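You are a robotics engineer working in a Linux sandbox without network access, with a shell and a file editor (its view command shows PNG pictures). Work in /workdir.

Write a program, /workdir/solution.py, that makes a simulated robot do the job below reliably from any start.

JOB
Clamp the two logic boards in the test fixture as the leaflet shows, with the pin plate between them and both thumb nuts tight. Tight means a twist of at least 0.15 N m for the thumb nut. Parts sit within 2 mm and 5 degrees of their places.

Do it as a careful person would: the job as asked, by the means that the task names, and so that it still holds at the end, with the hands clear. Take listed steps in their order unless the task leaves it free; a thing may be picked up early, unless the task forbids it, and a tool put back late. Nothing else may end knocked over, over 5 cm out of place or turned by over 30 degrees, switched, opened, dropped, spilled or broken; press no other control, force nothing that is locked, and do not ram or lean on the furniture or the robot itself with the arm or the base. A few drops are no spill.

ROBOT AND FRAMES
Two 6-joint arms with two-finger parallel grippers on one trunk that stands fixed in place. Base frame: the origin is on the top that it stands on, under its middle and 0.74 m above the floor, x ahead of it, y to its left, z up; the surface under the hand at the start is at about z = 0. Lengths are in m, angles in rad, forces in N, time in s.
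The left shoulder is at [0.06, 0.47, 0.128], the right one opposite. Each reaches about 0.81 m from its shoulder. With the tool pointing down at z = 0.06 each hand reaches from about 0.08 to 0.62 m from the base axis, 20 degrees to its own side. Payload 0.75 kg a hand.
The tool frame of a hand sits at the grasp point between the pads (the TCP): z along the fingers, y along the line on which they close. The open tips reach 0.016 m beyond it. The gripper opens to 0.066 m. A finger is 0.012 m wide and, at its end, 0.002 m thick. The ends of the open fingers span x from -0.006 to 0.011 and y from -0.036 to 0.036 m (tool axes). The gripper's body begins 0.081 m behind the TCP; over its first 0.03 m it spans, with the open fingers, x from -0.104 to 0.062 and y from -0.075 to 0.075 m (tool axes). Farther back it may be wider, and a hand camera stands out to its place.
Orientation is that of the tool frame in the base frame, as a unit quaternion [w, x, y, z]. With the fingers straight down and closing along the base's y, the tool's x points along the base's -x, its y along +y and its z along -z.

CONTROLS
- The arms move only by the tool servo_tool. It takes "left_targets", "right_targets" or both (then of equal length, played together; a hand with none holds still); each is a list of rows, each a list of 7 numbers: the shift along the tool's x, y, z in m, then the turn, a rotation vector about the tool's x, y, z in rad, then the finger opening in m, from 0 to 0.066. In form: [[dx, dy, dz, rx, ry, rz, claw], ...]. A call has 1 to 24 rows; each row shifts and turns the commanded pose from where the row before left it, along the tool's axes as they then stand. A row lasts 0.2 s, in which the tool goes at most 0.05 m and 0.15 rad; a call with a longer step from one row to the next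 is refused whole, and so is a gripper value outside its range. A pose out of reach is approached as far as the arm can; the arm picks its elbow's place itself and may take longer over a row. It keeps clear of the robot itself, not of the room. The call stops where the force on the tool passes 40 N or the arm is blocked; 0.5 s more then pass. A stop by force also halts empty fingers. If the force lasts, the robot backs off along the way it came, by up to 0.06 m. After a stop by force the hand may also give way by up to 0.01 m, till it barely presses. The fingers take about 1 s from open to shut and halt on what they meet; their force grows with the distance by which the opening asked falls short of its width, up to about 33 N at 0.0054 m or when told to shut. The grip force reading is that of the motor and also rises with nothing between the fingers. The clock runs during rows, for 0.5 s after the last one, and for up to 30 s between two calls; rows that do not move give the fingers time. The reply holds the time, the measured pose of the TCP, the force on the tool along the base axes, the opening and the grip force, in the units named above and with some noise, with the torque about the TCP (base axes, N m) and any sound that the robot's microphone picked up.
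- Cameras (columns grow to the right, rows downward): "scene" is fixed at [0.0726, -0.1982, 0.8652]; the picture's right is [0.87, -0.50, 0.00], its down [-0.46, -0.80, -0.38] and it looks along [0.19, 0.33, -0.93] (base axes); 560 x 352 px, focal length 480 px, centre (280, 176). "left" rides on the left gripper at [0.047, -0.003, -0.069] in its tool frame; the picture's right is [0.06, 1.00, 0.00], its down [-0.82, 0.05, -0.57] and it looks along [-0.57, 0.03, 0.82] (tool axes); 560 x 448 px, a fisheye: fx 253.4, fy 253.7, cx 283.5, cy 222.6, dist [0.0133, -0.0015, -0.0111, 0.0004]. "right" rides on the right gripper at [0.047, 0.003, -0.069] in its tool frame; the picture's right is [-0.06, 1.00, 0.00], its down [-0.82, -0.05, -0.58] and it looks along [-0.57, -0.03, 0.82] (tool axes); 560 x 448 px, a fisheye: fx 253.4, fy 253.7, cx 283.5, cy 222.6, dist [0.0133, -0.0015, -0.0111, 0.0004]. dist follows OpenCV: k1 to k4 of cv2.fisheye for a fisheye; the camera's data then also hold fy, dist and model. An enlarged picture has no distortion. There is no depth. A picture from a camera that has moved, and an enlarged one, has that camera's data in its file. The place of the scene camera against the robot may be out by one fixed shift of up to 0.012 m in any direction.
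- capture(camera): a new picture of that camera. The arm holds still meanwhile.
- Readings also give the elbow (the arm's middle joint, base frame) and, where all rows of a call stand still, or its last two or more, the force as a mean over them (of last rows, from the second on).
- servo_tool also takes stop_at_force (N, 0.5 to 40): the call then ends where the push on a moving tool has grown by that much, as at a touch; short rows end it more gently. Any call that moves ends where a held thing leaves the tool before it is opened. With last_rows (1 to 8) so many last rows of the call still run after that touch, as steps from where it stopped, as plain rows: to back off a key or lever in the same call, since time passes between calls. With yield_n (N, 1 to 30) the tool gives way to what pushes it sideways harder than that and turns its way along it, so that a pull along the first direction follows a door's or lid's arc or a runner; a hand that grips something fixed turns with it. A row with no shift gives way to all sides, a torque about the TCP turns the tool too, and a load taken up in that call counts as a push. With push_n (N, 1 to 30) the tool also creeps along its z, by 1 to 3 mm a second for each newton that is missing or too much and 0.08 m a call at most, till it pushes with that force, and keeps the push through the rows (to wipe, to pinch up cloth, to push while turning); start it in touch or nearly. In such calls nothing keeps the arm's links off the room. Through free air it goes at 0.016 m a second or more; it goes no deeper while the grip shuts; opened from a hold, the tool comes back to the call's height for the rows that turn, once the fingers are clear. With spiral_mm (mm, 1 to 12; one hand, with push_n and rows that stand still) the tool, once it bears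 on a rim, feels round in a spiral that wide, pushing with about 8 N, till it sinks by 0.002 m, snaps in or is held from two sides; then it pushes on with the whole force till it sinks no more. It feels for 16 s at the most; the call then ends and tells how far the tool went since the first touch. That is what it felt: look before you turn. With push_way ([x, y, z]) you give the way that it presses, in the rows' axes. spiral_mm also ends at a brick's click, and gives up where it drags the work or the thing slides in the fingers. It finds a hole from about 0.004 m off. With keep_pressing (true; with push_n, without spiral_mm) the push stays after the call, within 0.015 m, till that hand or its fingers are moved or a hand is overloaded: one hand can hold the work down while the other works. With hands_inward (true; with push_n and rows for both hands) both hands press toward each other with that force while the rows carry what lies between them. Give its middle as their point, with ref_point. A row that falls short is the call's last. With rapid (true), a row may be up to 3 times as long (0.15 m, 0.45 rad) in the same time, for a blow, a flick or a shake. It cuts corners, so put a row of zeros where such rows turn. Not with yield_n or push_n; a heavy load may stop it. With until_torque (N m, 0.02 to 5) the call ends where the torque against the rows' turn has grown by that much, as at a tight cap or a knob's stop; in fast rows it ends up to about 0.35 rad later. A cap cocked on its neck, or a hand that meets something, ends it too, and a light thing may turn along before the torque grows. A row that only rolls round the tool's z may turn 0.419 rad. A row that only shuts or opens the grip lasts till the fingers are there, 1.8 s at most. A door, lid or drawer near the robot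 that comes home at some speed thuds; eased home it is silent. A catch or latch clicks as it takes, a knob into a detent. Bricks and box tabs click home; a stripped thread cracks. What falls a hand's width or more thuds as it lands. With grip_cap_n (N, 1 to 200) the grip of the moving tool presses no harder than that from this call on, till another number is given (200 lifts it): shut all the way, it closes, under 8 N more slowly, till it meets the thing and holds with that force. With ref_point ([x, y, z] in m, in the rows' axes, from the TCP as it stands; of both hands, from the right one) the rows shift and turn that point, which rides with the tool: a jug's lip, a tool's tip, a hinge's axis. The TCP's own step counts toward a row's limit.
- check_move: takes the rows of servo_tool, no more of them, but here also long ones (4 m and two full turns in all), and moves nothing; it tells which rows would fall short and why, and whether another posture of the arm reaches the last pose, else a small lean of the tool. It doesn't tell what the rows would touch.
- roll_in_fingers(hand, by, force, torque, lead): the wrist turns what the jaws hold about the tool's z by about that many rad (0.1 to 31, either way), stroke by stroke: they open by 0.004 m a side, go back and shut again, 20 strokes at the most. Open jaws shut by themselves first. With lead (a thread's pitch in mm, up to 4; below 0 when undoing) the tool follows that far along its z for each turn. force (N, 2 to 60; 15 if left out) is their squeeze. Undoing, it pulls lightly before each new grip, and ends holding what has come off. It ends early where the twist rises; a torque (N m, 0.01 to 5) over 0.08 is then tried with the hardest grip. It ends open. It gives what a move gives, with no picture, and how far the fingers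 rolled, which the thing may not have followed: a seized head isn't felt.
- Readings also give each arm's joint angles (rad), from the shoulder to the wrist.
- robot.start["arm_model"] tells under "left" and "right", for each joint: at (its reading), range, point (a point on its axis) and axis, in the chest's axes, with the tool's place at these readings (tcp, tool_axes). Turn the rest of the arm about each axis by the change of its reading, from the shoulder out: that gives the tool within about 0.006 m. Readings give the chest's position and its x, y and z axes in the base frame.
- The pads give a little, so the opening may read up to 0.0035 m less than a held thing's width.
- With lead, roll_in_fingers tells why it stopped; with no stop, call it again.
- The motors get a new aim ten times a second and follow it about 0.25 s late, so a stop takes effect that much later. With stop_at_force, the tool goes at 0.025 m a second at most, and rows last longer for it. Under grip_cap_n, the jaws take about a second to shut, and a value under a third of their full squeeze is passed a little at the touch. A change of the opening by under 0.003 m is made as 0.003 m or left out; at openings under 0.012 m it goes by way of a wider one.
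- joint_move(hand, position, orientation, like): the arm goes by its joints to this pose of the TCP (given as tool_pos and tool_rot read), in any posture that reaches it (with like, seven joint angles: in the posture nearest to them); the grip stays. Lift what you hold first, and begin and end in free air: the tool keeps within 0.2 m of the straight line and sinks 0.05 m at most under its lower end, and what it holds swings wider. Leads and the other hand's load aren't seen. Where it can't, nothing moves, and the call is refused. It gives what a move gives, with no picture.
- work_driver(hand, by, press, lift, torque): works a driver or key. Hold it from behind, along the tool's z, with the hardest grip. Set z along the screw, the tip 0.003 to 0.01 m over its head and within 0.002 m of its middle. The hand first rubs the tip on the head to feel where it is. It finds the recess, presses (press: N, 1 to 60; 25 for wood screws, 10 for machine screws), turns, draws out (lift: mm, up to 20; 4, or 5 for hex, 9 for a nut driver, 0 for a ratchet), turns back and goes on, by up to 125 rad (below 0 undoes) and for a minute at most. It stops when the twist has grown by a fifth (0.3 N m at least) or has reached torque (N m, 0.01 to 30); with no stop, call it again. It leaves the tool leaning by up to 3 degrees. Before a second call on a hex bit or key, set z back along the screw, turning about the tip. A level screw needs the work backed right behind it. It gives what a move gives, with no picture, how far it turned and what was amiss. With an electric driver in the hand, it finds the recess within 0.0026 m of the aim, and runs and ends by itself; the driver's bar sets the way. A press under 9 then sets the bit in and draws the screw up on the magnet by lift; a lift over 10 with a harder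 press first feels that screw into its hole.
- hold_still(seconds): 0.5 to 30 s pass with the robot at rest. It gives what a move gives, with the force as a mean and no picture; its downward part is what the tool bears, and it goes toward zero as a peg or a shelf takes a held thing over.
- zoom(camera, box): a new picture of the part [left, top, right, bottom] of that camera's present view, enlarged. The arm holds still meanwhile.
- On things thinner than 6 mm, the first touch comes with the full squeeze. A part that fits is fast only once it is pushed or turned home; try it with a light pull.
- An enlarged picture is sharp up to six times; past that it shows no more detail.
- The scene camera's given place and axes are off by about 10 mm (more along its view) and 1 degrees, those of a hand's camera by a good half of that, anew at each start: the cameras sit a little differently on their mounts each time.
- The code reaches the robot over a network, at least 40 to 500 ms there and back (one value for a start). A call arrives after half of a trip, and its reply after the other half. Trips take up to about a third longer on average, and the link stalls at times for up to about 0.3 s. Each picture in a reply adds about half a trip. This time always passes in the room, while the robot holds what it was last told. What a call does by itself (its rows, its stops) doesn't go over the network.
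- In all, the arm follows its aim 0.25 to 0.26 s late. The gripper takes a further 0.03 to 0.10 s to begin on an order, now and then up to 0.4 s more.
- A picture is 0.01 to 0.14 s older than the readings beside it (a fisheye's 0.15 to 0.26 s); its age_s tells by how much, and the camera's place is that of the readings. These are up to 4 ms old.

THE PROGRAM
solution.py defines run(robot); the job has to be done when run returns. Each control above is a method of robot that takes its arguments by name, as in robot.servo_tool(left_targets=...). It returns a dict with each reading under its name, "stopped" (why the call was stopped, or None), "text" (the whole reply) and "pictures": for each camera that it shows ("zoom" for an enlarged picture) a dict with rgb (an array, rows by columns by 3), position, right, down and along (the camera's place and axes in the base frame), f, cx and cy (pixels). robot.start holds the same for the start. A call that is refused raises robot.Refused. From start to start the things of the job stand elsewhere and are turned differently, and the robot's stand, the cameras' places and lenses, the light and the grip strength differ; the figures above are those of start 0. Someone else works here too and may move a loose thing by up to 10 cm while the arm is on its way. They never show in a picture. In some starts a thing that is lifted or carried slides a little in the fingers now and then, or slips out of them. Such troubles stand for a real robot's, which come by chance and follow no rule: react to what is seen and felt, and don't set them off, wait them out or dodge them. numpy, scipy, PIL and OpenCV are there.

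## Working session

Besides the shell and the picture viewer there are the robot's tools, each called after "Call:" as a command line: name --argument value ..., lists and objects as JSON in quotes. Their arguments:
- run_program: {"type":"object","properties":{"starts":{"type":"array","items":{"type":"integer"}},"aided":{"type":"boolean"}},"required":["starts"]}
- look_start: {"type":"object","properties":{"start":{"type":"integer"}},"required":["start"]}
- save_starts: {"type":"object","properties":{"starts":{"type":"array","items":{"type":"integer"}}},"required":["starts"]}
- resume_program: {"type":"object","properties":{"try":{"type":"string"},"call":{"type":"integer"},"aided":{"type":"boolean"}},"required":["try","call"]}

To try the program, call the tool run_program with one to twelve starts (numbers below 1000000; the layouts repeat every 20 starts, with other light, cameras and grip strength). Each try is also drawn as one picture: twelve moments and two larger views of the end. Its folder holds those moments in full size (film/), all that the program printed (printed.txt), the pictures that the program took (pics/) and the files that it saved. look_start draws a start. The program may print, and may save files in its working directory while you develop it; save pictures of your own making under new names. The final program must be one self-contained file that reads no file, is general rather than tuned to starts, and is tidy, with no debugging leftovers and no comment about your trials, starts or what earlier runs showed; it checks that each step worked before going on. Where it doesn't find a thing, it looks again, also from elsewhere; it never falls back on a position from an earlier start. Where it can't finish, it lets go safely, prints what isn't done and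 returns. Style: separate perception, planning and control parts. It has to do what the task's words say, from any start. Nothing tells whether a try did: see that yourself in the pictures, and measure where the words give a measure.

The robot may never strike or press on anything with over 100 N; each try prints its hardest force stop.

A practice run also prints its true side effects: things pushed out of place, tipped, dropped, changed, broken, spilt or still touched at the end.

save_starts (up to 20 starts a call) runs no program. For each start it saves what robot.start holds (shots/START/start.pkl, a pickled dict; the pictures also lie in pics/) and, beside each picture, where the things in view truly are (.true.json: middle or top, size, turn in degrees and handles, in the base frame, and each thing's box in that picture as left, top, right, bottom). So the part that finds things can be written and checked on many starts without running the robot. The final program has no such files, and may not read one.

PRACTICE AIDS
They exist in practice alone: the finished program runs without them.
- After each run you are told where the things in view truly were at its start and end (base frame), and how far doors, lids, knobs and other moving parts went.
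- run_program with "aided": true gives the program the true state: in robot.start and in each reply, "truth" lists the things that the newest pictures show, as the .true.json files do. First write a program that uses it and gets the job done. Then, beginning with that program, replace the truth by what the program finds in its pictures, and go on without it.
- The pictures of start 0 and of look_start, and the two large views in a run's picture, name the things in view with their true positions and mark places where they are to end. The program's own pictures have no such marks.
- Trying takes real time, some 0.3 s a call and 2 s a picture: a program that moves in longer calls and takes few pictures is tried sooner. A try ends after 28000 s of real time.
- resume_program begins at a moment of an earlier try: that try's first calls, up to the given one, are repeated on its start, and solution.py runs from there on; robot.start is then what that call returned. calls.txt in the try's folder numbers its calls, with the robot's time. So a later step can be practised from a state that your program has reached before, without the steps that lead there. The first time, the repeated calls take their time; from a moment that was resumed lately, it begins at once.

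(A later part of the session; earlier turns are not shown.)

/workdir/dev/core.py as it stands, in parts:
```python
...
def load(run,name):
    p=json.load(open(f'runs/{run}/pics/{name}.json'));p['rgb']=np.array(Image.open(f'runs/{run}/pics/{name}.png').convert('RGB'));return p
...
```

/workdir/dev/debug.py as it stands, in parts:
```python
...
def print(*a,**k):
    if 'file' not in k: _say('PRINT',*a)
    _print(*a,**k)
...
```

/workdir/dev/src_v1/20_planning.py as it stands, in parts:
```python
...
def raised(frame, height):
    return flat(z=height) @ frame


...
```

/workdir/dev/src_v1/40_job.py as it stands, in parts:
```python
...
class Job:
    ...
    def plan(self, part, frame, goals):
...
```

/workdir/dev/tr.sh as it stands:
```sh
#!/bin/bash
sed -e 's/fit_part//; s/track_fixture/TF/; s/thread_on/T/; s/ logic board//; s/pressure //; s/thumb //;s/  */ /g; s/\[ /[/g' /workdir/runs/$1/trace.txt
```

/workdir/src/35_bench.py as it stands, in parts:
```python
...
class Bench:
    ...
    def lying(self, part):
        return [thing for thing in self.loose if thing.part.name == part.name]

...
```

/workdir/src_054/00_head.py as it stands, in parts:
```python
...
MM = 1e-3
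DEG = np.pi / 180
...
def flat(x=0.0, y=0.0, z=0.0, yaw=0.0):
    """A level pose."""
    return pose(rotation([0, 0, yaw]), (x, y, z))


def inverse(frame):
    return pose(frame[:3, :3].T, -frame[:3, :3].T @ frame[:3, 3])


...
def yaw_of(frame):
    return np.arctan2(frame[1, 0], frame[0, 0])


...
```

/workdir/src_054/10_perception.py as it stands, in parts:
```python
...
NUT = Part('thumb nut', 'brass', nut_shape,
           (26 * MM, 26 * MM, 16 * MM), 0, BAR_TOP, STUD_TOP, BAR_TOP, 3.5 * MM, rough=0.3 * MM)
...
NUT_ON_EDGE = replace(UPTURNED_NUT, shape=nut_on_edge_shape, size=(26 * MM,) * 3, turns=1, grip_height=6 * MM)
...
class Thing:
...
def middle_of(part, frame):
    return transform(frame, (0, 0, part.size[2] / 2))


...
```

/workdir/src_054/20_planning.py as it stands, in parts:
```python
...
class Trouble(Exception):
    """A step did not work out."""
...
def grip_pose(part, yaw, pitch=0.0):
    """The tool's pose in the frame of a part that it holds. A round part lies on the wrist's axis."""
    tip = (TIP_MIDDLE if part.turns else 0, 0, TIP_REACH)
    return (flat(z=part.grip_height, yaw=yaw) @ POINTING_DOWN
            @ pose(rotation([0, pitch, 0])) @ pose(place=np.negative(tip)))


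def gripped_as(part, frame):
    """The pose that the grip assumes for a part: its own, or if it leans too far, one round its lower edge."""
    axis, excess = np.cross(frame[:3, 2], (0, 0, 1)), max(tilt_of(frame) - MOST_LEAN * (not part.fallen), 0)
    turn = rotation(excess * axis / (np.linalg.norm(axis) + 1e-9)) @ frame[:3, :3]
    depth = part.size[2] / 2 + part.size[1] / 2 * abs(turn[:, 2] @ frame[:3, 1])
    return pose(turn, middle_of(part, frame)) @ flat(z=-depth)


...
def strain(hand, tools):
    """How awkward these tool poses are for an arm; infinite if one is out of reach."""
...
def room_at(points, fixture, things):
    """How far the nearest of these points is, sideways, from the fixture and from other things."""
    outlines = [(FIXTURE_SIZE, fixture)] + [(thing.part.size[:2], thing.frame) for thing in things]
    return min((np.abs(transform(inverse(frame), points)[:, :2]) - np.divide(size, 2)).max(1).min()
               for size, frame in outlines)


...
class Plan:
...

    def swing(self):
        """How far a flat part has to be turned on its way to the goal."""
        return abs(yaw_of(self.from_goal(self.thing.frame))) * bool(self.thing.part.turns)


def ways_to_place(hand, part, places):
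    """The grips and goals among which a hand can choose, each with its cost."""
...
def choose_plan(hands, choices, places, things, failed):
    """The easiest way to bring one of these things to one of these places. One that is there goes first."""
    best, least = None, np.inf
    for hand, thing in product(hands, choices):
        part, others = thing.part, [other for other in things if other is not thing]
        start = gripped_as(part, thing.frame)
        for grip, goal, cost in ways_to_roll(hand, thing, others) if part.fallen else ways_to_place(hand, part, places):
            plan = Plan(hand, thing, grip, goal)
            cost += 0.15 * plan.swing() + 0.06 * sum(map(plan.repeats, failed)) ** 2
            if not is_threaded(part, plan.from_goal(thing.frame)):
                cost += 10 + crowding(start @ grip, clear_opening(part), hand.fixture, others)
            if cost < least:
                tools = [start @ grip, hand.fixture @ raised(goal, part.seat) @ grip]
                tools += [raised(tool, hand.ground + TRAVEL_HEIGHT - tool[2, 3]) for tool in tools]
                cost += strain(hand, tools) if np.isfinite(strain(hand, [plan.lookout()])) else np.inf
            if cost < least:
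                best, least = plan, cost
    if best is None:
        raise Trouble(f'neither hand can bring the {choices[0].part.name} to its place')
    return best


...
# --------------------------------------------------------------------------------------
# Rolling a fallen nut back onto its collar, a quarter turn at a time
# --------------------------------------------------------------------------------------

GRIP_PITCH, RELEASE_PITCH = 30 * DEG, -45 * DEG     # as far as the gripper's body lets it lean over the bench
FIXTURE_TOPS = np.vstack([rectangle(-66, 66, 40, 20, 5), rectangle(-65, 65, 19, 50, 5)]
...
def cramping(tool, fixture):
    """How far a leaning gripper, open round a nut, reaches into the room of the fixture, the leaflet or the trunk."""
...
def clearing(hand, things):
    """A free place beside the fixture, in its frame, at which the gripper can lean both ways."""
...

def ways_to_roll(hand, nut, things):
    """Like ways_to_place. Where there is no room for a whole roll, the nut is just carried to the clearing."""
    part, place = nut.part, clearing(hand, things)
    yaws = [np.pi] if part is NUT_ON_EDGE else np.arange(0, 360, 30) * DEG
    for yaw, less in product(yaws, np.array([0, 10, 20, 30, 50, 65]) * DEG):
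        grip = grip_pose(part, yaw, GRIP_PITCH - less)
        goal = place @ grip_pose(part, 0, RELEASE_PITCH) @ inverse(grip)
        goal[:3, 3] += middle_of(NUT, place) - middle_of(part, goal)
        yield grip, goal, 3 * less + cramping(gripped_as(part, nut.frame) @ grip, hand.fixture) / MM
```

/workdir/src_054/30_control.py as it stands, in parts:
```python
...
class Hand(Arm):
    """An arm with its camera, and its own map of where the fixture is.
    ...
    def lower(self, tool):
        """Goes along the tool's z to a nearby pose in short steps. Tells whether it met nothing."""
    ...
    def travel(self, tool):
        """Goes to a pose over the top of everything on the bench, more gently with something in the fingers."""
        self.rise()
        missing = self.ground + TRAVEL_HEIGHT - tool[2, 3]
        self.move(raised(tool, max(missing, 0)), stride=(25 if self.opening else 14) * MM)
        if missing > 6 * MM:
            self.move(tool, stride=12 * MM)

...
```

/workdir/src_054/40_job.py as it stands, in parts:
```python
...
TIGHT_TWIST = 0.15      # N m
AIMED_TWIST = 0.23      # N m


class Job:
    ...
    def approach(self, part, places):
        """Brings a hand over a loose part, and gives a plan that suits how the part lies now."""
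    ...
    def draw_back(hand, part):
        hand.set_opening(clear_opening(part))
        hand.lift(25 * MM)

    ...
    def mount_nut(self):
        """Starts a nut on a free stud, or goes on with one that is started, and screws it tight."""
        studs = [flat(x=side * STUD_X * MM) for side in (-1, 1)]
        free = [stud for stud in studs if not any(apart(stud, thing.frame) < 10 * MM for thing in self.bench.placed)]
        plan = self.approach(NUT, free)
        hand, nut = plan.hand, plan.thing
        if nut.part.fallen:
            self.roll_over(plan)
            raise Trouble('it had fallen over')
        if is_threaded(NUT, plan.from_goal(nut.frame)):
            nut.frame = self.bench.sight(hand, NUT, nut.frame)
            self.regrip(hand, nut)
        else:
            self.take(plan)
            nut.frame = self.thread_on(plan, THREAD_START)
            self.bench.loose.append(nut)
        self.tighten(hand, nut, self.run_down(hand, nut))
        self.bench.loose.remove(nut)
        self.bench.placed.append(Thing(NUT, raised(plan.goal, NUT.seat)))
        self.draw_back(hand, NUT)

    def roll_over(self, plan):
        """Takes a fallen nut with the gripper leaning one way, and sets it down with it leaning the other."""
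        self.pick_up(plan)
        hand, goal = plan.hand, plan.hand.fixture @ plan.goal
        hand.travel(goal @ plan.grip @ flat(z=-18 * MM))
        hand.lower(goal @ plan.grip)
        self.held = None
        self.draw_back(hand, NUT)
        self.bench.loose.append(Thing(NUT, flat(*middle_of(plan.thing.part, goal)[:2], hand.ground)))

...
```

Call:
run_program --starts '[5,7,10,14,15,18]'

```text
start 5: the program ran to its end; ended at 1320 s after 893 calls; force stops 0; side effects: none; picture: runs/055_start5/film.png
truly, at the start (base frame, m): green logic board middle [0.185, 0.175, 0.016], turned -104.0 degrees; pin plate middle [0.172, -0.12, 0.017], turned -69.0 degrees; blue logic board middle [0.272, -0.125, 0.016], turned -12.0 degrees; pressure bar middle [0.27, 0.195, 0.018], turned -81.0 degrees; thumb nut middle [0.3, 0.06, 0.014], turned 90.0 degrees; thumb nut middle [0.316, -0.035, 0.014], turned 50.0 degrees; test fixture middle [0.205, 0.025, 0.035], turned -90.0 degrees; grey job board middle [0.23, 0.025, 0.007], turned -90.0 degrees; test fixture leaflet middle [0.504, 0.011, 0.133], turned -90.0 degrees
truly, at the end (base frame, m): green logic board middle [0.204, 0.026, 0.036], turned -90.0 degrees; pin plate middle [0.204, 0.026, 0.041], turned -90.0 degrees; blue logic board middle [0.204, 0.026, 0.045], turned -90.0 degrees; pressure bar middle [0.204, 0.026, 0.051], turned -90.0 degrees; thumb nut middle [0.204, 0.078, 0.063], turned 8.0 degrees; thumb nut middle [0.204, -0.026, 0.063], turned -52.0 degrees; pencil middle [0.553, -0.369, 0.089], turned -29.0 degrees; pen middle [0.556, -0.4, 0.075], turned 29.0 degrees; marker pen middle [0.583, -0.368, 0.072], turned 17.0 degrees; pen middle [0.579, -0.413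, 0.075], turned 91.0 degrees; pen middle [0.605, -0.371, 0.075], turned -152.0 degrees; pencil middle [0.608, -0.4, 0.089], turned 150.0 degrees; pen pot middle [0.581, -0.385, 0.049], turned -90.0 degrees; tissue box middle [0.55, 0.555, 0.085], turned -82.0 degrees; duct tape middle [0.55, -0.51, 0.024], turned -90.0 degrees; test fixture leaflet middle [0.504, 0.011, 0.133], turned -90.0 degrees
thumb nut: INJECTED leaning at -111 -12 232
thumb nut: INJECTED upright at 30 46
thumb nut: it had fallen over
thumb nut: it had fallen over
thumb nut: it had fallen over
thumb nut: INJECTED leaning at 55 55 354
thumb nut: INJECTED upright at 42 36
thumb nut: there was no room for the fingers
thumb nut: there was no room for the fingers
thumb nut: it had fallen over
Done: the boards are clamped and both thumb nuts are tight.

start 7: the program ran to its end; ended at 1110 s after 780 calls; force stops 0; side effects: none; picture: runs/055_start7/film.png
truly, at the start (base frame, m): green logic board middle [0.185, 0.125, 0.016], turned -104.0 degrees; pin plate middle [0.172, -0.17, 0.017], turned -69.0 degrees; blue logic board middle [0.272, -0.175, 0.016], turned -12.0 degrees; pressure bar middle [0.27, 0.145, 0.018], turned -81.0 degrees; thumb nut middle [0.302, -0.009, 0.014], turned -120.0 degrees; thumb nut middle [0.315, -0.07, 0.014], turned 28.0 degrees; test fixture leaflet middle [0.476, 0.039, 0.133], turned -93.0 degrees; test fixture middle [0.205, -0.025, 0.035], turned -90.0 degrees; grey job board middle [0.23, -0.025, 0.007], turned -90.0 degrees; pencil middle [0.553, -0.419, 0.089], turned -29.0 degrees; marker pen middle [0.583, -0.418, 0.072], turned 17.0 degrees; pen middle [0.556, -0.45, 0.075], turned 29.0 degrees; pen middle [0.605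, -0.421, 0.075], turned -152.0 degrees
truly, at the end (base frame, m): pin plate middle [0.205, -0.024, 0.041], turned -90.0 degrees; blue logic board middle [0.205, -0.024, 0.045], turned -90.0 degrees; pressure bar middle [0.206, -0.024, 0.051], turned -90.0 degrees; thumb nut middle [0.205, 0.028, 0.063], turned 92.0 degrees; thumb nut middle [0.205, -0.076, 0.063], turned -151.0 degrees; pencil middle [0.553, -0.419, 0.089], turned -29.0 degrees; pen middle [0.556, -0.45, 0.075], turned 29.0 degrees; marker pen middle [0.583, -0.418, 0.072], turned 17.0 degrees; pen middle [0.58, -0.462, 0.075], turned 91.0 degrees; pen middle [0.605, -0.421, 0.075], turned -152.0 degrees; pencil middle [0.608, -0.45, 0.089], turned 150.0 degrees; tissue box middle [0.55, 0.505, 0.085], turned -82.0 degrees; pen pot middle [0.581, -0.434, 0.049], turned -90.0 degrees; test fixture leaflet middle [0.476, 0.039, 0.133], turned -93.0 degrees; duct tape middle [0.55, -0.56, 0.024], turned -90.0 degrees; test fixture middle [0.205, -0.024, 0.035], turned -90.0 degrees
thumb nut: INJECTED leaning at 89 20 77
thumb nut: INJECTED upright at 78 47
thumb nut: something is in the way
thumb nut: there was no room for the fingers
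thumb nut: there was no room for the fingers
thumb nut: there was no room for the fingers
thumb nut: there was no room for the fingers
thumb nut: the right arm stopped in row 6 (right hand): the held thing left the tool; the commanded pose is now the measured one
thumb nut: INJECTED upright at 18 12
thumb nut: the left arm stopped in row 3 (left hand): the held thing left the tool; the commanded pose is now the measured one
Done: the boards are clamped and both thumb nuts are tight.

start 10: the program ran to its end; ended at 999 s after 709 calls; force stops 0; side effects: none; picture: runs/055_start10/film.png
truly, at the start (base frame, m): green logic board middle [0.135, 0.125, 0.016], turned -104.0 degrees; pin plate middle [0.122, -0.17, 0.017], turned -69.0 degrees; blue logic board middle [0.222, -0.175, 0.016], turned -12.0 degrees; pressure bar middle [0.22, 0.145, 0.018], turned -81.0 degrees; thumb nut middle [0.25, 0.01, 0.014], turned 90.0 degrees; thumb nut middle [0.246, -0.078, 0.014], turned -125.0 degrees; test fixture leaflet middle [0.438, -0.018, 0.133], turned -86.0 degrees; grey job board middle [0.18, -0.025, 0.007], turned -90.0 degrees; test fixture middle [0.155, -0.025, 0.035], turned -90.0 degrees; pencil middle [0.503, -0.419, 0.089], turned -29.0 degrees; marker pen middle [0.533, -0.418, 0.072], turned 17.0 degrees; pen middle [0.555, -0.421, 0.075], turned -152.0 degrees; pen pot middle [0.531, -0.434, 0.049], turned -90.0 degrees; pen middle [0.53, -0.462, 0.075], turned 91.0 degrees; pencil middle [0.558, -0.45, 0.089], turned 150.0 degrees
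truly, at the end (base frame, m): pin plate middle [0.155, -0.025, 0.041], turned -90.0 degrees; blue logic board middle [0.155, -0.025, 0.045], turned -90.0 degrees; pressure bar middle [0.155, -0.024, 0.051], turned -90.0 degrees; thumb nut middle [0.155, 0.028, 0.063], turned 16.0 degrees; thumb nut middle [0.155, -0.076, 0.063], turned 110.0 degrees; pencil middle [0.503, -0.419, 0.089], turned -29.0 degrees; pen middle [0.506, -0.45, 0.075], turned 29.0 degrees; marker pen middle [0.533, -0.418, 0.072], turned 17.0 degrees; pen middle [0.53, -0.462, 0.075], turned 91.0 degrees; pen middle [0.555, -0.421, 0.075], turned -152.0 degrees; pencil middle [0.558, -0.45, 0.089], turned 150.0 degrees; tissue box middle [0.5, 0.505, 0.085], turned -82.0 degrees; pen pot middle [0.531, -0.434, 0.049], turned -90.0 degrees; duct tape middle [0.5, -0.56, 0.024], turned -90.0 degrees; test fixture leaflet middle [0.438, -0.018, 0.133], turned -86.0 degrees; grey job board middle [0.18, -0.024, 0.007], turned -90.0 degrees
thumb nut: INJECTED leaning at 143 30 284
thumb nut: lost sight of the thumb nut
thumb nut: INJECTED upright at 79 3
thumb nut: INJECTED leaning at 163 -12 316
thumb nut: INJECTED upright at 17 7
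Done: the boards are clamped and both thumb nuts are tight.

start 14: the program ran to its end; ended at 1370 s after 710 calls; force stops 0; side effects: none; picture: runs/055_start14/film.png
truly, at the start (base frame, m): green logic board middle [0.285, 0.175, 0.016], turned -104.0 degrees; pin plate middle [0.272, -0.12, 0.017], turned -69.0 degrees; blue logic board middle [0.372, -0.125, 0.016], turned -12.0 degrees; pressure bar middle [0.37, 0.195, 0.018], turned -81.0 degrees; thumb nut middle [0.388, 0.051, 0.014], turned 22.0 degrees; thumb nut middle [0.4, -0.01, 0.014], turned 90.0 degrees; test fixture middle [0.305, 0.025, 0.035], turned -90.0 degrees; grey job board middle [0.33, 0.025, 0.007], turned -90.0 degrees; test fixture leaflet middle [0.6, -0.025, 0.133], turned -87.0 degrees; pencil middle [0.653, -0.369, 0.089], turned -29.0 degrees; pen middle [0.656, -0.4, 0.075], turned 29.0 degrees
truly, at the end (base frame, m): pin plate middle [0.303, 0.026, 0.041], turned -92.0 degrees; blue logic board middle [0.303, 0.026, 0.045], turned -92.0 degrees; pressure bar middle [0.303, 0.026, 0.052], turned -92.0 degrees; thumb nut middle [0.301, -0.026, 0.063], turned 138.0 degrees; thumb nut middle [0.319, -0.164, 0.014], turned -152.0 degrees; pencil middle [0.653, -0.369, 0.089], turned -29.0 degrees; pen middle [0.656, -0.4, 0.075], turned 29.0 degrees; test fixture middle [0.303, 0.026, 0.035], turned -92.0 degrees; pen middle [0.679, -0.413, 0.075], turned 91.0 degrees; marker pen middle [0.683, -0.368, 0.072], turned 17.0 degrees; grey job board middle [0.33, 0.025, 0.007], turned -90.0 degrees; pen pot middle [0.681, -0.385, 0.049], turned -90.0 degrees; pen middle [0.705, -0.371, 0.075], turned -152.0 degrees; pencil middle [0.708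, -0.4, 0.089], turned 150.0 degrees; duct tape middle [0.65, -0.51, 0.024], turned -90.0 degrees; tissue box middle [0.65, 0.555, 0.085], turned -82.0 degrees
thumb nut: INJECTED leaning at -113 5 170
thumb nut: INJECTED upright at 22 27
thumb nut: lost sight of the thumb nut
thumb nut: lost sight of the thumb nut
thumb nut: it does not stay where it was seen
thumb nut: a pose is out of reach
thumb nut: it does not stay where it was seen
thumb nut: it had fallen over
thumb nut: neither hand can bring the thumb nut to its place
thumb nut: neither hand can bring the thumb nut to its place
thumb nut: neither hand can bring the thumb nut to its place
thumb nut: neither hand can bring the thumb nut to its place
thumb nut: neither hand can bring the thumb nut to its place
thumb nut: neither hand can bring the thumb nut to its place
thumb nut: neither hand can bring the thumb nut to its place
thumb nut: neither hand can bring the thumb nut to its place
thumb nut: neither hand can bring the thumb nut to its place
Gave up: the thumb nut would not go on. Not done: thumb nut

start 15: the program ran to its end; ended at 967 s after 633 calls; force stops 0; side effects: none; picture: runs/055_start15/film.png
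truly, at the start (base frame, m): green logic board middle [0.185, 0.225, 0.016], turned -104.0 degrees; pin plate middle [0.172, -0.07, 0.017], turned -69.0 degrees; blue logic board middle [0.272, -0.075, 0.016], turned -12.0 degrees; pressure bar middle [0.27, 0.245, 0.018], turned -81.0 degrees; thumb nut middle [0.3, 0.11, 0.014], turned 90.0 degrees; thumb nut middle [0.286, 0.017, 0.014], turned -123.0 degrees; test fixture middle [0.205, 0.075, 0.035], turned -90.0 degrees; grey job board middle [0.23, 0.075, 0.007], turned -90.0 degrees; test fixture leaflet middle [0.492, 0.048, 0.133], turned -96.0 degrees; pencil middle [0.553, -0.319, 0.089], turned -29.0 degrees
truly, at the end (base frame, m): pin plate middle [0.205, 0.075, 0.041], turned -90.0 degrees; blue logic board middle [0.205, 0.075, 0.045], turned -90.0 degrees; pressure bar middle [0.205, 0.075, 0.052], turned -91.0 degrees; thumb nut middle [0.004, 0.087, 0.013], turned 68.0 degrees; thumb nut middle [0.204, 0.023, 0.063], turned -81.0 degrees; pencil middle [0.553, -0.319, 0.089], turned -29.0 degrees; pen middle [0.556, -0.35, 0.075], turned 29.0 degrees; pen middle [0.579, -0.363, 0.075], turned 91.0 degrees; marker pen middle [0.583, -0.318, 0.072], turned 17.0 degrees; pencil middle [0.608, -0.35, 0.089], turned 150.0 degrees; pen middle [0.605, -0.321, 0.075], turned -152.0 degrees; pen pot middle [0.581, -0.335, 0.049], turned -90.0 degrees; duct tape middle [0.55, -0.46, 0.024], turned -90.0 degrees; test fixture leaflet middle [0.492, 0.048, 0.133], turned -96.0 degrees; test fixture middle [0.204, 0.075, 0.035], turned -91.0 degrees; grey job board middle [0.23, 0.075, 0.007], turned -90.0 degrees
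pressure bar: the left arm stopped in row 6 (left hand): the held thing left the tool; the commanded pose is now the measured one
thumb nut: INJECTED leaning at -164 -3 164
thumb nut: INJECTED upright at 73 22
thumb nut: the left arm stopped in row 6 (left hand): the held thing left the tool; the commanded pose is now the measured one
thumb nut: it had fallen over
thumb nut: the left arm stopped in row 11 (left hand): the held thing left the tool; the commanded pose is now the measured one
thumb nut: the left arm fell short
thumb nut: the left arm fell short
thumb nut: the right arm fell short
thumb nut: the left arm fell short
thumb nut: the left arm fell short
thumb nut: the left arm fell short
thumb nut: the left arm fell short
thumb nut: the left arm fell short
thumb nut: the right arm fell short
thumb nut: the left arm fell short
thumb nut: the left arm fell short
thumb nut: the left arm fell short
Gave up: the thumb nut would not go on. Not done: thumb nut

start 18: the program ran to its end; ended at 1233 s after 806 calls; force stops 0; side effects: none; picture: runs/055_start18/film.png
truly, at the start (base frame, m): green logic board middle [0.135, 0.175, 0.016], turned -104.0 degrees; pin plate middle [0.122, -0.12, 0.017], turned -69.0 degrees; blue logic board middle [0.222, -0.125, 0.016], turned -12.0 degrees; pressure bar middle [0.22, 0.195, 0.018], turned -81.0 degrees; thumb nut middle [0.262, 0.053, 0.014], turned 110.0 degrees; thumb nut middle [0.25, -0.01, 0.014], turned 90.0 degrees; test fixture leaflet middle [0.441, 0.043, 0.133], turned -96.0 degrees; test fixture middle [0.155, 0.025, 0.035], turned -90.0 degrees; grey job board middle [0.18, 0.025, 0.007], turned -90.0 degrees; pen middle [0.506, -0.4, 0.075], turned 29.0 degrees
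truly, at the end (base frame, m): pin plate middle [0.155, 0.025, 0.041], turned -91.0 degrees; blue logic board middle [0.155, 0.025, 0.045], turned -91.0 degrees; pressure bar middle [0.155, 0.025, 0.051], turned -91.0 degrees; thumb nut middle [0.155, 0.077, 0.063], turned -142.0 degrees; thumb nut middle [0.154, -0.027, 0.063], turned -125.0 degrees; pencil middle [0.558, -0.4, 0.089], turned 150.0 degrees; pen pot middle [0.531, -0.385, 0.049], turned -90.0 degrees; tissue box middle [0.5, 0.555, 0.085], turned -82.0 degrees; duct tape middle [0.5, -0.51, 0.024], turned -90.0 degrees; test fixture leaflet middle [0.441, 0.043, 0.133], turned -96.0 degrees; grey job board middle [0.18, 0.025, 0.007], turned -90.0 degrees; test fixture middle [0.155, 0.025, 0.035], turned -91.0 degrees
thumb nut: INJECTED leaning at 33 61 2
thumb nut: INJECTED upright at -40 -8
thumb nut: lost sight of the thumb nut
thumb nut: something is in the way
thumb nut: INJECTED leaning at -129 9 107
thumb nut: INJECTED upright at -69 40
thumb nut: it had fallen over
thumb nut: it had fallen over
Done: the boards are clamped and both thumb nuts are tight.
```

```bash
cd /workdir; n=$(grep -n "PRINT" runs/055_start14/trace.txt | sed -n 2p | cut -d: -f1); dev/tr.sh 055_start14 | sed -n "$((n)),\$p" | grep -v "search/identify/find_part\|vantages\|/lower\|settle\|share=0.[2345]" | cut -c1-135 | sed 's/identify.find_nut.find_part/FN/; s/ miss.*//' | head -75
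```

```text
PRINT nut: INJECTED upright at 22 27
 #98 pic96@268 search/FN: nut [12.2 -0.6 -13.4 -0.3 1.2 -1.6] n=164 share=0.98
[271] r approach/use/travel step [81.5 -228.8 -42.7]
[272] l approach/travel step [-32.2 -185.9 -146. ]
 #104 pic99@273 approach/FN: nut [-0.6 0.1 1.1 -0.6 2.7 -0. ] n=137 share=0.82
[274] l approach/travel step [7.1 -0.7 1.4]
 #105 pic100@275 approach/FN: nut [0.8 0.8 -0.9 2.3 -1.4 -0. ] n=137 share=0.82
 #106 pic101@277 take/pick_up/follow: nut [3.4 -13.8 9.5 -21. 0.1 -0. ] n=20 share=0.18
PRINT nut: lost sight of the thumb nut
[278] l run/run/let_go/rise step [0. 0. 55.2]
 #107 pic103@281 search/FN: nut [8.2 -0.2 -14.6 -0. 2.1 -0.1] n=154 share=0.92
[283] l approach/travel step [123.6 30. -188.4]
 #112 pic105@284 approach/FN: nut [-1.8 1.7 5.1 1.3 0.7 -0.1] n=135 share=0.80
 #113 pic106@286 take/pick_up/follow: nut [0.9 0.5 2.3 0.8 0.6 0.1] n=136 share=0.81
 -- nut in fixture [-104.2 67.2 -1.2] tilt [1.5 0.6] | in hand [0.8 1. 41. ]
[294] l opening (0,) -> 23.8 g 33.0 F [1.5 -1.5 -1.1]
[295] l take/pick_up/lift step [0. 0. 15.]
 #114 pic107@296 take/follow: nut [-0.1 0.2 0.2 -0.4 1.4 0. ] n=108 share=0.94
 -- nut in fixture [-103.3 66.5 13.1] tilt [0.1 1.2] | in hand [0.5 -0.2 17.8]
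[297] l T/travel/rise step [0. 0. 64.1]
[299] l T/travel step [-73.2 -150.5 10.6]
 #115 pic108@300 T/sight/follow: nut [0.3 -0.1 -0. -0.2 -1.4 -0. ] n=94 share=0.81
 #116 pic109@301 T/sight:TF [1.5 1.5 0.1 -0.4 -0.1 -0.2] n=56 share=1.00
 == nut in fixture [52.2 -2.1 87.1] tilt [-0.5 0.8] yaw -62.3 | fixture [310.7 29.9 7.9] -92.1 lean [-1. -1.7 -0. ] | in hand [0.5 0.1 
 #117 pic110@307 T/sight/follow: nut [-0.1 0.1 0.1 -0.3 0.6 -0. ] n=107 share=0.92
 #118 pic111@308 T/sight:TF [-0. -0.3 -0. -0.1 0. 0.1] n=58 share=1.00
 == nut in fixture [52.7 0.3 61.7] tilt [0.4 -0.5] yaw -62.5 | fixture [310.5 29.9 7.9] -92.0 lean [-1. -1.8 -0. ] | in hand [0.5 0. 17
[309] l T step [-0.1 0.8 -7.6]
 #119 pic112@310 T/sight/follow: nut [-0.5 -0.7 -0.2 0.4 -0.3 -0. ] n=111 share=0.97
 #120 pic113@311 T/sight:TF [0.1 -0.2 -0.1 -0. -0.1 0.2] n=58 share=1.00
 == nut in fixture [51.4 0. 54.3] tilt [-0.6 0.1] yaw -62.9 | fixture [310.3 30. 7.8] -91.8 lean [-0.9 -1.8 -0. ] | in hand [-0.3 -0. 1
[312] l run/run/run_down roll 1.30 -> q6 -1.28 twist 0.013 pos [308.5 -21. 80. ] F [0.4 -3.1 -5.4] w 23.8
[313] l run/run/run_down roll 1.30 -> q6 0.02 twist 0.030 pos [308.3 -20.9 80.5] F [1.1 -1.6 -8.6] w 23.8
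[314] l run/run/run_down roll 1.30 -> q6 1.32 twist -0.003 pos [308.1 -21. 80.5] F [0.4 -2.1 -7.5] w 23.8
[315] l run/run/run_down roll 1.28 -> q6 2.60 twist 0.038 pos [307.9 -20.8 80.8] F [-1.2 0.9 -8.8] w 23.8
[316] l opening (0.04000000000000001,) -> 39.9 g 0.0 F [-2.7 3.1 -0.5]
[317] l run/run_down/regrip roll -5.20 -> q6 -2.59 twist -0.040 pos [307. -20.4 80.8] F [-1. 1. -0.6] w 39.9
 #121 pic114@318 run_down/regrip/follow: nut [1.1 -0.7 -0.3 0.4 -0.3 -0. ] n=152 share=0.90
 -- nut in fixture [51.3 -1.2 54. ] tilt [-0.5 0.1] | in hand [0.4 -0.6 19. ]
[320] l opening (0,) -> 23.8 g 33.4 F [-3.2 6. 1.4]
[321] l run/run/run_down roll 1.30 -> q6 -1.30 twist 0.017 pos [307.3 -21.3 80.6] F [0.6 -1.8 5.6] w 23.8
[322] l run/run/run_down roll 1.30 -> q6 -0.01 twist 0.014 pos [307.3 -21.1 80.3] F [1.7 -2.8 4.7] w 23.8
[323] l run/run/run_down roll 1.30 -> q6 1.29 twist 0.038 pos [307.5 -21.2 80.2] F [-1. 1.9 0.3] w 23.8
[324] l run/run/run_down roll 1.30 -> q6 2.59 twist 0.017 pos [307.6 -21.3 80. ] F [0.6 -3.3 1.8] w 23.8
[325] l opening (0.04000000000000001,) -> 39.9 g 0.1 F [-1.7 0.7 -1.4]
[326] l run/run_down/regrip roll -5.20 -> q6 -2.60 twist -0.019 pos [307.5 -21. 80.1] F [0.2 -0.7 -0.3] w 39.9
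 #122 pic115@327 run_down/regrip/follow: nut [0.1 0. -0.8 0.2 -0.6 0. ] n=153 share=0.91
 -- nut in fixture [51.4 -1.3 53.2] tilt [-0.4 0.4] | in hand [0.3 0.2 19.1]
[328] l opening (0,) -> 24.1 g 33.1 F [1.9 -2.6 -0.2]
[329] l run/run/run_down roll 1.30 -> q6 -1.31 twist 0.041 pos [307.5 -21.2 79.7] F [0.1 -0.9 -0.3] w 24.1
[330] l run/run/run_down roll 1.30 -> q6 -0.01 twist 0.039 pos [307.2 -21.5 79.6] F [-2.7 1.2 -1.6] w 24.1
[331] l run/run/run_down roll 1.30 -> q6 1.29 twist 0.006 pos [306.9 -21.3 79.4] F [1.5 -3. -1.2] w 24.1
[332] l run/run/run_down roll 1.30 -> q6 2.59 twist 0.018 pos [307. -21.1 79.1] F [-0.1 1.4 0.4] w 23.8
[333] l opening (0.04000000000000001,) -> 39.9 g 0.1 F [1.2 -1.7 -0.7]
[334] l run/run_down/regrip roll -5.20 -> q6 -2.59 twist 0.019 pos [307.7 -21.7 81.1] F [0.3 -0.5 -0.2] w 39.9
 #123 pic116@335 run_down/regrip/follow: nut [0.2 -0.3 -1.2 0.4 -0.4 0. ] n=152 share=0.90
 -- nut in fixture [51.1 -1.6 52. ] tilt [-0.6 0.2] | in hand [-0.7 0.7 21.3]
[337] l opening (0,) -> 24.1 g 33.0 F [-2.8 3.8 -0.2]
[338] l run/run/run_down roll 0.26 -> q6 -2.34 twist 0.023 pos [307.1 -20.8 78.1] F [1.7 -2. 0.7] w 24.1
[339] l run/run/run_down roll 0.26 -> q6 -2.08 twist 0.035 pos [307.2 -20.9 78.1] F [1.2 -1. 1.1] w 24.1
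[340] l run/run/run_down roll 0.26 -> q6 -1.83 twist 0.056 pos [307.3 -20.9 78. ] F [3.3 -4.8 4.7] w 24.1
[341] l run/run/run_down roll 0.26 -> q6 -1.56 twist 0.038 pos [307.2 -20.9 77.9] F [2.5 -5.7 4.2] w 24.1
[342] l run/run/run_down roll 0.26 -> q6 -1.31 twist 0.038 pos [307.2 -21. 78. ] F [-0.2 0.9 -0.9] w 24.1
[343] l run/run/run_down roll 0.26 -> q6 -1.05 twist 0.038 pos [307.1 -21.1 77.9] F [-0.4 0.8 -0.3] w 24.1
[344] l run/run/run_down roll 0.26 -> q6 -0.78 twist 0.021 pos [306.9 -21.1 77.9] F [2.2 -2.8 -0.7] w 24.1
[345] l run/run/run_down roll 0.26 -> q6 -0.52 twist 0.002 pos [306.9 -21.2 77.8] F [0.5 -3.4 0.2] w 24.1
[346] l run/run/run_down roll 0.26 -> q6 -0.27 twist 0.023 pos [306.9 -21.2 77.8] F [1.6 -3.7 -0.5] w 24.1
[347] l run/run/run_down roll 0.26 -> q6 -0.00 twist 0.002 pos [306.7 -21.2 77.7] F [2.5 -3.2 3.9] w 23.8
[348] l run/run/run_down roll 0.26 -> q6 0.25 twist 0.043 pos [306.7 -21.2 77.7] F [2.2 -4.2 2.5] w 23.8
[349] l run/run/run_down roll 0.26 -> q6 0.52 twist 0.006 pos [306.6 -21.2 77.7] F [-0.9 -0.3 0.5] w 23.8
[350] l run/run/run_down roll 0.26 -> q6 0.78 twist 0.043 pos [306.6 -21.1 77.7] F [1.4 -2.9 -0.3] w 23.8
[351] l run/run/run_down roll 0.26 -> q6 1.04 twist 0.054 pos [306.6 -20.9 77.4] F [3.9 -5.2 3.5] w 23.8
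[352] l run/run/run_down roll 0.26 -> q6 1.30 twist 0.009 pos [306.6 -20.9 77.4] F [1. -1.8 0.9] w 23.8
[353] l run/run/run_down roll 0.26 -> q6 1.56 twist 0.058 pos [306.6 -20.8 77.4] F [0.1 -2. 0.6] w 23.8
[354] l run/run/run_down roll 0.26 -> q6 1.82 twist 0.008 pos [306.6 -20.8 77.4] F [-0.2 1.5 -1.9] w 23.8
```

```bash
cd /workdir; n=$(grep -n "PRINT" runs/055_start14/trace.txt | sed -n 4p | cut -d: -f1); dev/tr.sh 055_start14 | sed -n "$((n)),\$p" | grep -v "search/identify/find_part\|vantages\|/lower\|settle\|share=0.[23456]" | cut -c1-100 | sed 's/identify.find_nut.find_part/FN/; s/ miss.*//; s/ pic[0-9@]*//' | head -62
```

```text
PRINT nut: lost sight of the thumb nut
[479] r run/run/let_go/rise step [0. 0. 18.7]
 #152 search/FN: nut [48.2 -0.5 40.7 0.3 -0.1 -0. ] n=157 share=
 #153 search/FN: nut [27. -0.7 40.5 0.3 -0. 0.2] n=159 share=0.9
 #156 search/FN: nut S [18.6 1.8 12. 0.4 -0.4 93. ] n=99 share=0
[490] r approach/travel step [14.1 225.3 -94.4]
 #169 search/FN: nut S [17.8 1.5 11.7 0.7 -0.8 88.5] n=100 share
[501] r approach/travel step [16.6 224.7 -99.2]
 #182 search/FN: nut S [20.4 2. 14.2 0.6 -0.5 93.1] n=99 share=0
[512] r approach/travel step [13.9 224.9 -98.4]
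 #195 search/FN: nut S [-19.6 -1.9 12.8 -0.5 -0.6 -85.2] n=99 sh
[523] r approach/travel step [16.1 226.4 -97.7]
 #207 search/FN: nut S [-18.6 -2.3 12. -0.6 -0.6 -84.3] n=102 sh
[533] r approach/travel step [15.6 228.1 -95.8]
 #217 search/FN: nut [47.9 -1.1 40.7 0.2 -0. -0.1] n=159 share=0
 #218 search/FN: nut [27.6 -1.2 40.6 0.4 0. -0.1] n=158 share=0.
 #221 search/FN: nut S [-18.6 -1.8 12.2 -0.5 -0.5 -87.5] n=100 s
[545] r approach/travel step [15.9 226.5 -96.6]
[550] r approach/use/travel step [79.7 -230.9 -39.4]
[551] l approach/travel step [9.5 -314.8 -148.8]
PRINT nut: it does not stay where it was seen
 #239 search/FN: nut [52.2 2.2 44.6 -0.2 0.5 -0. ] n=168 share=1
[567] l approach/use/travel step [7.8 211.6 -18.9]
[568] r approach/travel step [4.5 332.2 -147.6]
 #250 approach/FN: nut S [2.7 1.8 13.6 0.9 -0.8 92.8] n=128 shar
 #252 roll_over/pick_up/follow: nut S [-0.3 0.3 -4.6 -0. 1.2 0.1] n=101 share=0.75
 -- nut in fixture [22.4 27.7 19.4] tilt [0. 0.1] | in hand [-11.5 0.7 51.3]
PRINT nut: a pose is out of reach
[573] r run/run/let_go/rise step [-5.6 -9.5 23.5]
 #258 search/FN: nut [49. -1. 41.2 0.4 0.1 0.1] n=159 share=0.95
 #259 search/FN: nut [27.5 -1.2 41. 0.4 0.2 0. ] n=156 share=0.9
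 #262 search/FN: nut S [-5.5 -1.8 12.4 -0.4 -0.5 -87.3] n=100 sh
[585] r approach/travel step [15.3 226.1 -95.6]
 #274 search/FN: nut S [-20.8 -2.5 14. -0.6 -0.7 -87. ] n=99 sha
[595] r approach/travel step [15.4 224.1 -97. ]
 #285 search/FN: nut [48.1 -1.3 40.4 0.4 0. 0.1] n=159 share=0.9
 #286 search/FN: nut [26.7 -1. 40.3 0.2 0. -0. ] n=158 share=0.9
 #289 search/FN: nut S [-18.2 -2. 11.7 -0.5 -0.5 -88.5] n=100 sh
[608] r approach/travel step [15.9 224.1 -94.8]
 #300 search/FN: nut [48.6 -1. 40.9 0.5 0.1 0. ] n=155 share=0.9
 #301 search/FN: nut [27.5 -0.7 40.8 0.3 0.1 -0. ] n=162 share=0
 #304 search/FN: nut S [18.6 2.2 12.7 0.7 -0.6 93.6] n=98 share=
[621] r approach/travel step [13.9 224.2 -95.8]
 #314 search/FN: nut [48.5 -1.5 40.5 0.6 0. 0. ] n=157 share=0.9
 #315 search/FN: nut [26.7 0.5 40.1 0.6 0.1 0. ] n=160 share=0.9
 #318 search/FN: nut S [-17.9 -1.9 11.9 -0.6 -0.6 -86.3] n=102 s
[633] r approach/travel step [14.9 225.5 -93.6]
 #328 search/FN: nut [48.5 -1.4 41.2 -0.2 0.1 0.1] n=158 share=0
 #329 search/FN: nut [26.9 -1.1 40.8 0. 0.2 -0. ] n=160 share=0.
 #332 search/FN: nut S [18.5 1.9 12.4 0.4 -0.4 93. ] n=97 share=
[645] r approach/travel step [14.9 225.7 -97.5]
 #344 search/FN: nut S [-19.1 -2.4 12.2 -0.7 -0.7 -87.3] n=100 s
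[655] r approach/travel step [17.3 225.1 -95.7]
PRINT nut: it does not stay where it was seen
 #355 search/FN: nut [-48.1 1.4 40.9 -0.4 0.1 -0. ] n=158 share=
 #358 search/FN: nut S [-19. -1.7 12.5 -0.6 -0.6 -88.7] n=98 sha
[667] r approach/travel step [17.2 226. -99.8]
 #369 search/FN: nut [46.7 -1.3 39.8 -0. -0.4 0. ] n=158 share=0
 #370 search/FN: nut [26.1 -0.9 39.8 0. -0.4 0. ] n=158 share=0.
 #373 search/FN: nut S [16.7 2.3 11.1 0.2 -0.2 94.6] n=99 share=
[680] r approach/travel step [17.1 223.5 -95.8]
 #377 approach/FN: nut S [2.6 2.7 7.8 2.3 -2.3 91. ] n=121 share
```

```bash
cd /workdir; python - <<'E'
def sub(f,a,b):
    s=open(f).read();assert s.count(a)==1,(f,a,s.count(a));open(f,'w').write(s.replace(a,b))
L='src/20_planning.py';J='src/40_job.py'
sub(L,'''    def swing(self):
''','''    def is_detour(self):
        """Whether the part is only to be set down beside the fixture."""
        return room_at([self.goal[:3, 3]], flat(), []) > 0

    def swing(self):
''')
sub(L,'''            cost += 0.15 * plan.swing() + 0.06 * sum(map(plan.repeats, failed)) ** 2
''','''            cost += 0.15 * plan.swing() + 0.06 * sum(map(plan.repeats, failed)) ** 2 + 20 * plan.is_detour()
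''')
sub(J,'''AIMED_TWIST = 0.23      # N m
''','''AIMED_TWIST = 0.23      # N m
HANDOVER = flat(y=-75 * MM)     # a place that both hands reach, in the fixture's frame
''')
sub(J,'''        plan = self.approach(NUT, free)
        hand, nut = plan.hand, plan.thing
        if nut.part.fallen:
            self.roll_over(plan)
            raise Trouble('it had fallen over')
''','''        plan = self.approach(NUT, free + [HANDOVER])
        hand, nut = plan.hand, plan.thing
        if plan.is_detour():
            self.set_aside(plan)
            raise Trouble('it had fallen over' if nut.part.fallen else 'it had to be passed to the other hand')
''')
sub(J,'''    def roll_over(self, plan):
        """Takes a fallen nut with the gripper leaning one way, and sets it down with it leaning the other."""
''','''    def set_aside(self, plan):
        """Carries a nut to a place on the bench. A fallen one is rolled over on the way."""
''')
E
cat > /tmp/reach.py <<'E'
exec(open('/workdir/dev/lib.py').read())
class R: pass
r=R();r.start=pickle.load(open('/workdir/shots/0/start.pkl','rb'))
hands=[Hand(r,x) for x in ('right','left')]
studs={'L':flat(x=-.052),'R':flat(x=.052)}
for c in ((.305,.025),(.255,.025),(.255,-.025),(.205,.075),(.155,.025)):
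    for h in hands: h.fixture=flat(c[0],c[1],0.006,-np.pi/2)
    print(c)
    for dx in (.19,.15,.11,.07):
        row=''
        for s in 'LR':
            for dy in np.arange(.2,-.21,-.04):
                th=Thing(NUT,flat(c[0]+dx,c[1]+dy,.006))
                try:
                    p=choose_plan(hands,[th],[studs[s],HANDOVER],[],[]);row+=p.hand.side[0].upper() if p.is_detour() else p.hand.side[0]
                except Trouble: row+='.'
            row+='   '
        print('  ',dx,row)
    for s in 'LR':
        p=choose_plan(hands,[Thing(NUT,hands[0].fixture@HANDOVER)],[studs[s],HANDOVER],[],[]);print('   from handover',s,p.hand.side,p.is_detour(),end='')
    print()
E
python /tmp/reach.py
```

```text
(0.305, 0.025)
   0.19 llll....RRR   llll....rrr   
   0.15 lllll..RRRR   lllll..rrrr   
   0.11 llllllRRRRR   llllllrrrrr   
   0.07 lllllllRRRR   llllllrrrrr   
   from handover L left False   from handover R right False
(0.255, 0.025)
   0.19 lllll..rrrr   lllll..rrrr   
   0.15 llllllrrrrr   llllllrrrrr   
   0.11 lllllllrrrr   llllllrrrrr   
   0.07 lllllllrrrr   llllllrrrrr   
   from handover L left False   from handover R right False
(0.255, -0.025)
   0.19 llll..rrrrr   llll..rrrrr   
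   0.15 lllllrrrrrr   lllllrrrrrr   
   0.11 lllllrrrrrr   llllrrrrrrr   
   0.07 lllllrrrrrr   llllrrrrrrr   
   from handover L left False   from handover R right False
(0.205, 0.075)
   0.19 lllllllRRRR   lllllllrrrr   
   0.15 llllllllRRR   lllllllrrrr   
   0.11 lllllllllRR   lllllllrrrr   
   0.07 lllllllllRR   lllllllrrrr   
   from handover L left False   from handover R left False
(0.155, 0.025)
   0.19 lllllllrrrr   llllllrrrrr   
   0.15 lllllllrrrr   llllllrrrrr   
   0.11 lllllllrrrr   llllllrrrrr   
   0.07 lllllllrrrr   lllllrrrrrr   
   from handover L left False   from handover R right False
```

```bash
cd /workdir; python - <<'E'
import glob,re
for f in sorted(glob.glob('runs/*/trace.txt')):
    t=open(f).read()
    if 'INJECT' in t: continue
    L=t.split('\n')
    for i,l in enumerate(L):
        if l.startswith('PRINT') and 'lost sight of the' in l and 'fixture' not in l:
            if any('left the tool' in x for x in L[max(0,i-25):i]): continue
            nxt=next((x for x in L[i:] if x.startswith('  -- ')),'')
            print(f[5:-10],l[6:20],re.sub(r' +',' ',nxt[5:62]))
E
python - <<'E'
import glob,json
for s in (14,0):
    for f in glob.glob(f'/workdir/shots/{s}/**/*scene*.true.json',recursive=True)[:1]:
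        d=json.load(open(f));d=d if isinstance(d,list) else d.get('things',d)
        for x in d:
            if 'job board' in str(x) or 'leaflet' in str(x): print(s,{k:v for k,v in x.items() if k!='box'})
E
```

```text
016_start0 thumb nut: los thumb nut in fixture [90.1 44.4 -2. ] tilt [-0.5 -0.6] | 
016_start2 thumb nut: los thumb nut in fixture [-12.9 102.9 -1.3] tilt [-1. 1.3]
024_start11 thumb nut: los thumb nut in fixture [-132. 105.7 -0.5] tilt [ 1.3 -0
024_start13 thumb nut: los thumb nut in fixture [-60.4 110.2 -2.4] tilt [0.3 1.2] |
024_start13 thumb nut: los thumb nut in fixture [-54.3 111.2 -1.9] tilt [0.6 0.8] |
024_start13 thumb nut: los thumb nut in fixture [-54.1 110.7 -1.1] tilt [0.5 0.2] |
024_start16 thumb nut: los thumb nut in fixture [-80.9 74.6 -0.4] tilt [ 0.4 -1. ]
027_start81 thumb nut: los thumb nut in fixture [52. 74. -1.8] tilt [-0.3 0. ] | 
028_start106 thumb nut: los thumb nut in fixture [-47.9 109. -0.4] tilt [0.6 0.2] |
028_start109 thumb nut: los thumb nut in fixture [-36.7 94.5 -2.2] tilt [ 0.7 -2. ]
028_start111 thumb nut: los thumb nut in fixture [-56.7 82.4 -1.6] tilt [ 1. -0.9]
028_start114 thumb nut: los thumb nut in fixture [-43.9 112. -2.2] tilt [ 0.8 -0.6]
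032_start213 thumb nut: los thumb nut in fixture [-8. 68.9 -2.9] tilt [ 0.5 -0.9] | 
032_start230 thumb nut: los thumb nut in fixture [-30.6 97.9 -2.2] tilt [-0.9 -0.8]
033_start312 thumb nut: los thumb nut in fixture [-43. 88.7 -1.5] tilt [-0.1 -0.8]
14 {'name': 'grey job board', 'centre': [0.33, 0.025, 0.007], 'size': [0.52, 0.24, 0.014], 'yaw': -90.0, 'tilt': 0, 'foot_top_z': [0.0, 0.014]}
14 {'name': 'test fixture leaflet', 'centre': [0.6, -0.025, 0.133], 'size': [0.42, 0.193, 0.265], 'yaw': -87.0, 'tilt': 0, 'foot_top_z': [0.0, 0.265]}
0 {'name': 'grey job board', 'centre': [0.28, 0.025, 0.007], 'size': [0.52, 0.24, 0.014], 'yaw': -90.0, 'tilt': 0, 'foot_top_z': [0.0, 0.014]}
0 {'name': 'test fixture leaflet', 'centre': [0.529, 0.055, 0.133], 'size': [0.42, 0.193, 0.265], 'yaw': -88.0, 'tilt': 0, 'foot_top_z': [0.0, 0.265]}
```

```bash
cd /workdir; python - <<'E'
def sub(f,a,b):
    s=open(f).read();assert s.count(a)==1,(f,a,s.count(a));open(f,'w').write(s.replace(a,b))
L='src/20_planning.py';J='src/40_job.py'
sub(L," ** 2 + 20 * plan.is_detour()\n"," ** 2\n")
sub(J,"HANDOVER = flat(y=-75 * MM)     # a place that both hands reach, in the fixture's frame\n","")
sub(J,"free + [HANDOVER])","free)")
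sub(L,'''        for grip, goal, cost in ways_to_roll(hand, thing, others) if part.fallen else ways_to_place(hand, part, places):
''','''        ways = [] if part.fallen else list(ways_to_place(hand, part, places))
        for grip, goal, cost in ways + list(detours(hand, thing, others)):
''')
sub(L,'''# Rolling a fallen nut back onto its collar, a quarter turn at a time
''','''# Detours for a nut: rolling it back onto its collar, or passing it to the other hand
''')
sub(L,'''GRIP_PITCH, RELEASE_PITCH = 30''','''HANDOVER = flat(y=-75 * MM)     # a place that both hands reach, in the fixture's frame
GRIP_PITCH, RELEASE_PITCH = 30''')
sub(L,'''def ways_to_roll(hand, nut, things):
    """Like ways_to_place. Where there is no room for a whole roll, the nut is just carried to the clearing."""
    part, place = nut.part, clearing(hand, things)
    yaws = [np.pi] if part is NUT_ON_EDGE else np.arange(0, 360, 30) * DEG
    for yaw, less in product(yaws, np.array([0, 10, 20, 30, 50, 65]) * DEG):
        grip = grip_pose(part, yaw, GRIP_PITCH - less)
        goal = place @ grip_pose(part, 0, RELEASE_PITCH) @ inverse(grip)
        goal[:3, 3] += middle_of(NUT, place) - middle_of(part, goal)
        yield grip, goal, 3 * less + cramping(gripped_as(part, nut.frame) @ grip, hand.fixture) / MM
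''','''def detours(hand, thing, things):
    """Like ways_to_place, but dearer. A leaning gripper reaches farther, and rolls a nut by leaning the other way."""
    part, yaws = thing.part, [np.pi] if thing.part.turns else np.arange(0, 360, 30) * DEG
    if part is NUT:
        goal = HANDOVER @ flat(yaw=yaw_of(thing.frame) - yaw_of(hand.fixture))
        for lean, yaw in product(np.array([0, 12, 24]) * DEG, yaws):
            yield grip_pose(part, yaw, -lean), goal, 20 + 3 * lean
    elif part.fallen:
        place = clearing(hand, things)
        for less, yaw in product(np.array([0, 10, 20, 30, 50, 65]) * DEG, yaws):
            grip = grip_pose(part, yaw, GRIP_PITCH - less)
            goal = place @ grip_pose(part, 0, RELEASE_PITCH) @ inverse(grip)
            goal[:3, 3] += middle_of(NUT, place) - middle_of(part, goal)
            yield grip, goal, 20 + 3 * less + cramping(gripped_as(part, thing.frame) @ grip, hand.fixture) / MM
''')
E
sed -i 's/\[studs\[s\],HANDOVER\]/[studs[s]]/g; s/for c in .*:$/for c in ((.305,.025),(.255,-.025)):/; s/(.19,.15,.11,.07)/(.19,.15,.13,.11)/' /tmp/reach.py; time python /tmp/reach.py; awk 'length>120' src/*.py
cat > dev/far.py <<'E'
# ---- development: puts the second nut far out on the other side ----
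_DONE=[]
_thread_on=Job.thread_on
def _thread_on2(s,plan,lowest):
    hand,part=plan.hand,plan.thing.part
    if part is not NUT or len(s.to_do)!=2 or _DONE: return _thread_on(s,plan,lowest)
    _DONE.append(1)
    other=s.bench.lying(NUT)[0];side=np.sign((inverse(hand.fixture)@other.frame)[0,3])
    k=int(abs(s.hands[0].robot.start['left_tool_pos'][0])*1e4)%2
    best=None
    for yaw,lean in product(range(0,360,15),(0,)):
        t=hand.fixture@flat(*((-side*150*MM,100*MM) if 1 else ()),1*MM)@grip_pose(NUT,yaw*DEG,-lean*DEG)
        c=strain(hand,[t,raised(t,.08)])
        if best is None or c<best[0]: best=c,t
    hand.travel(raised(best[1],8*MM));hand.lower(best[1]);s.held=None;s.draw_back(hand,NUT)
    s.tried=[]
    _KEEP.append(-side)
    raise Trouble('INJECTED far')
_KEEP=[]
Job.thread_on=_thread_on2
_approach=Job.approach
def _approach2(s,part,places):
    if part is NUT and _KEEP and len(s.to_do)==2: places=[p for p in places if p[0,3]*_KEEP[0]>0]; s.bench.lying(NUT)
    return _approach(s,part,places)
Job.approach=_approach2
E
```

```text
(0.305, 0.025)
   0.19 llllLLLRRRR   llllLLLRrrr   
   0.15 lllllLRRRRR   lllllLRrrrr   
   0.13 lllllLRRRRR   lllllLRrrrr   
   0.11 llllllRRRRR   llllllrrrrr   
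   from handover L left False   from handover R right False
(0.255, -0.025)
   0.19 llllLRrrrrr   llllLRrrrrr   
   0.15 lllllrrrrrr   lllllrrrrrr   
   0.13 lllllrrrrrr   lllllrrrrrr   
   0.11 lllllrrrrrr   llllrrrrrrr   
   from handover L left False   from handover R right False
real	0m29.650s
user	0m29.764s
sys	0m0.048s
```

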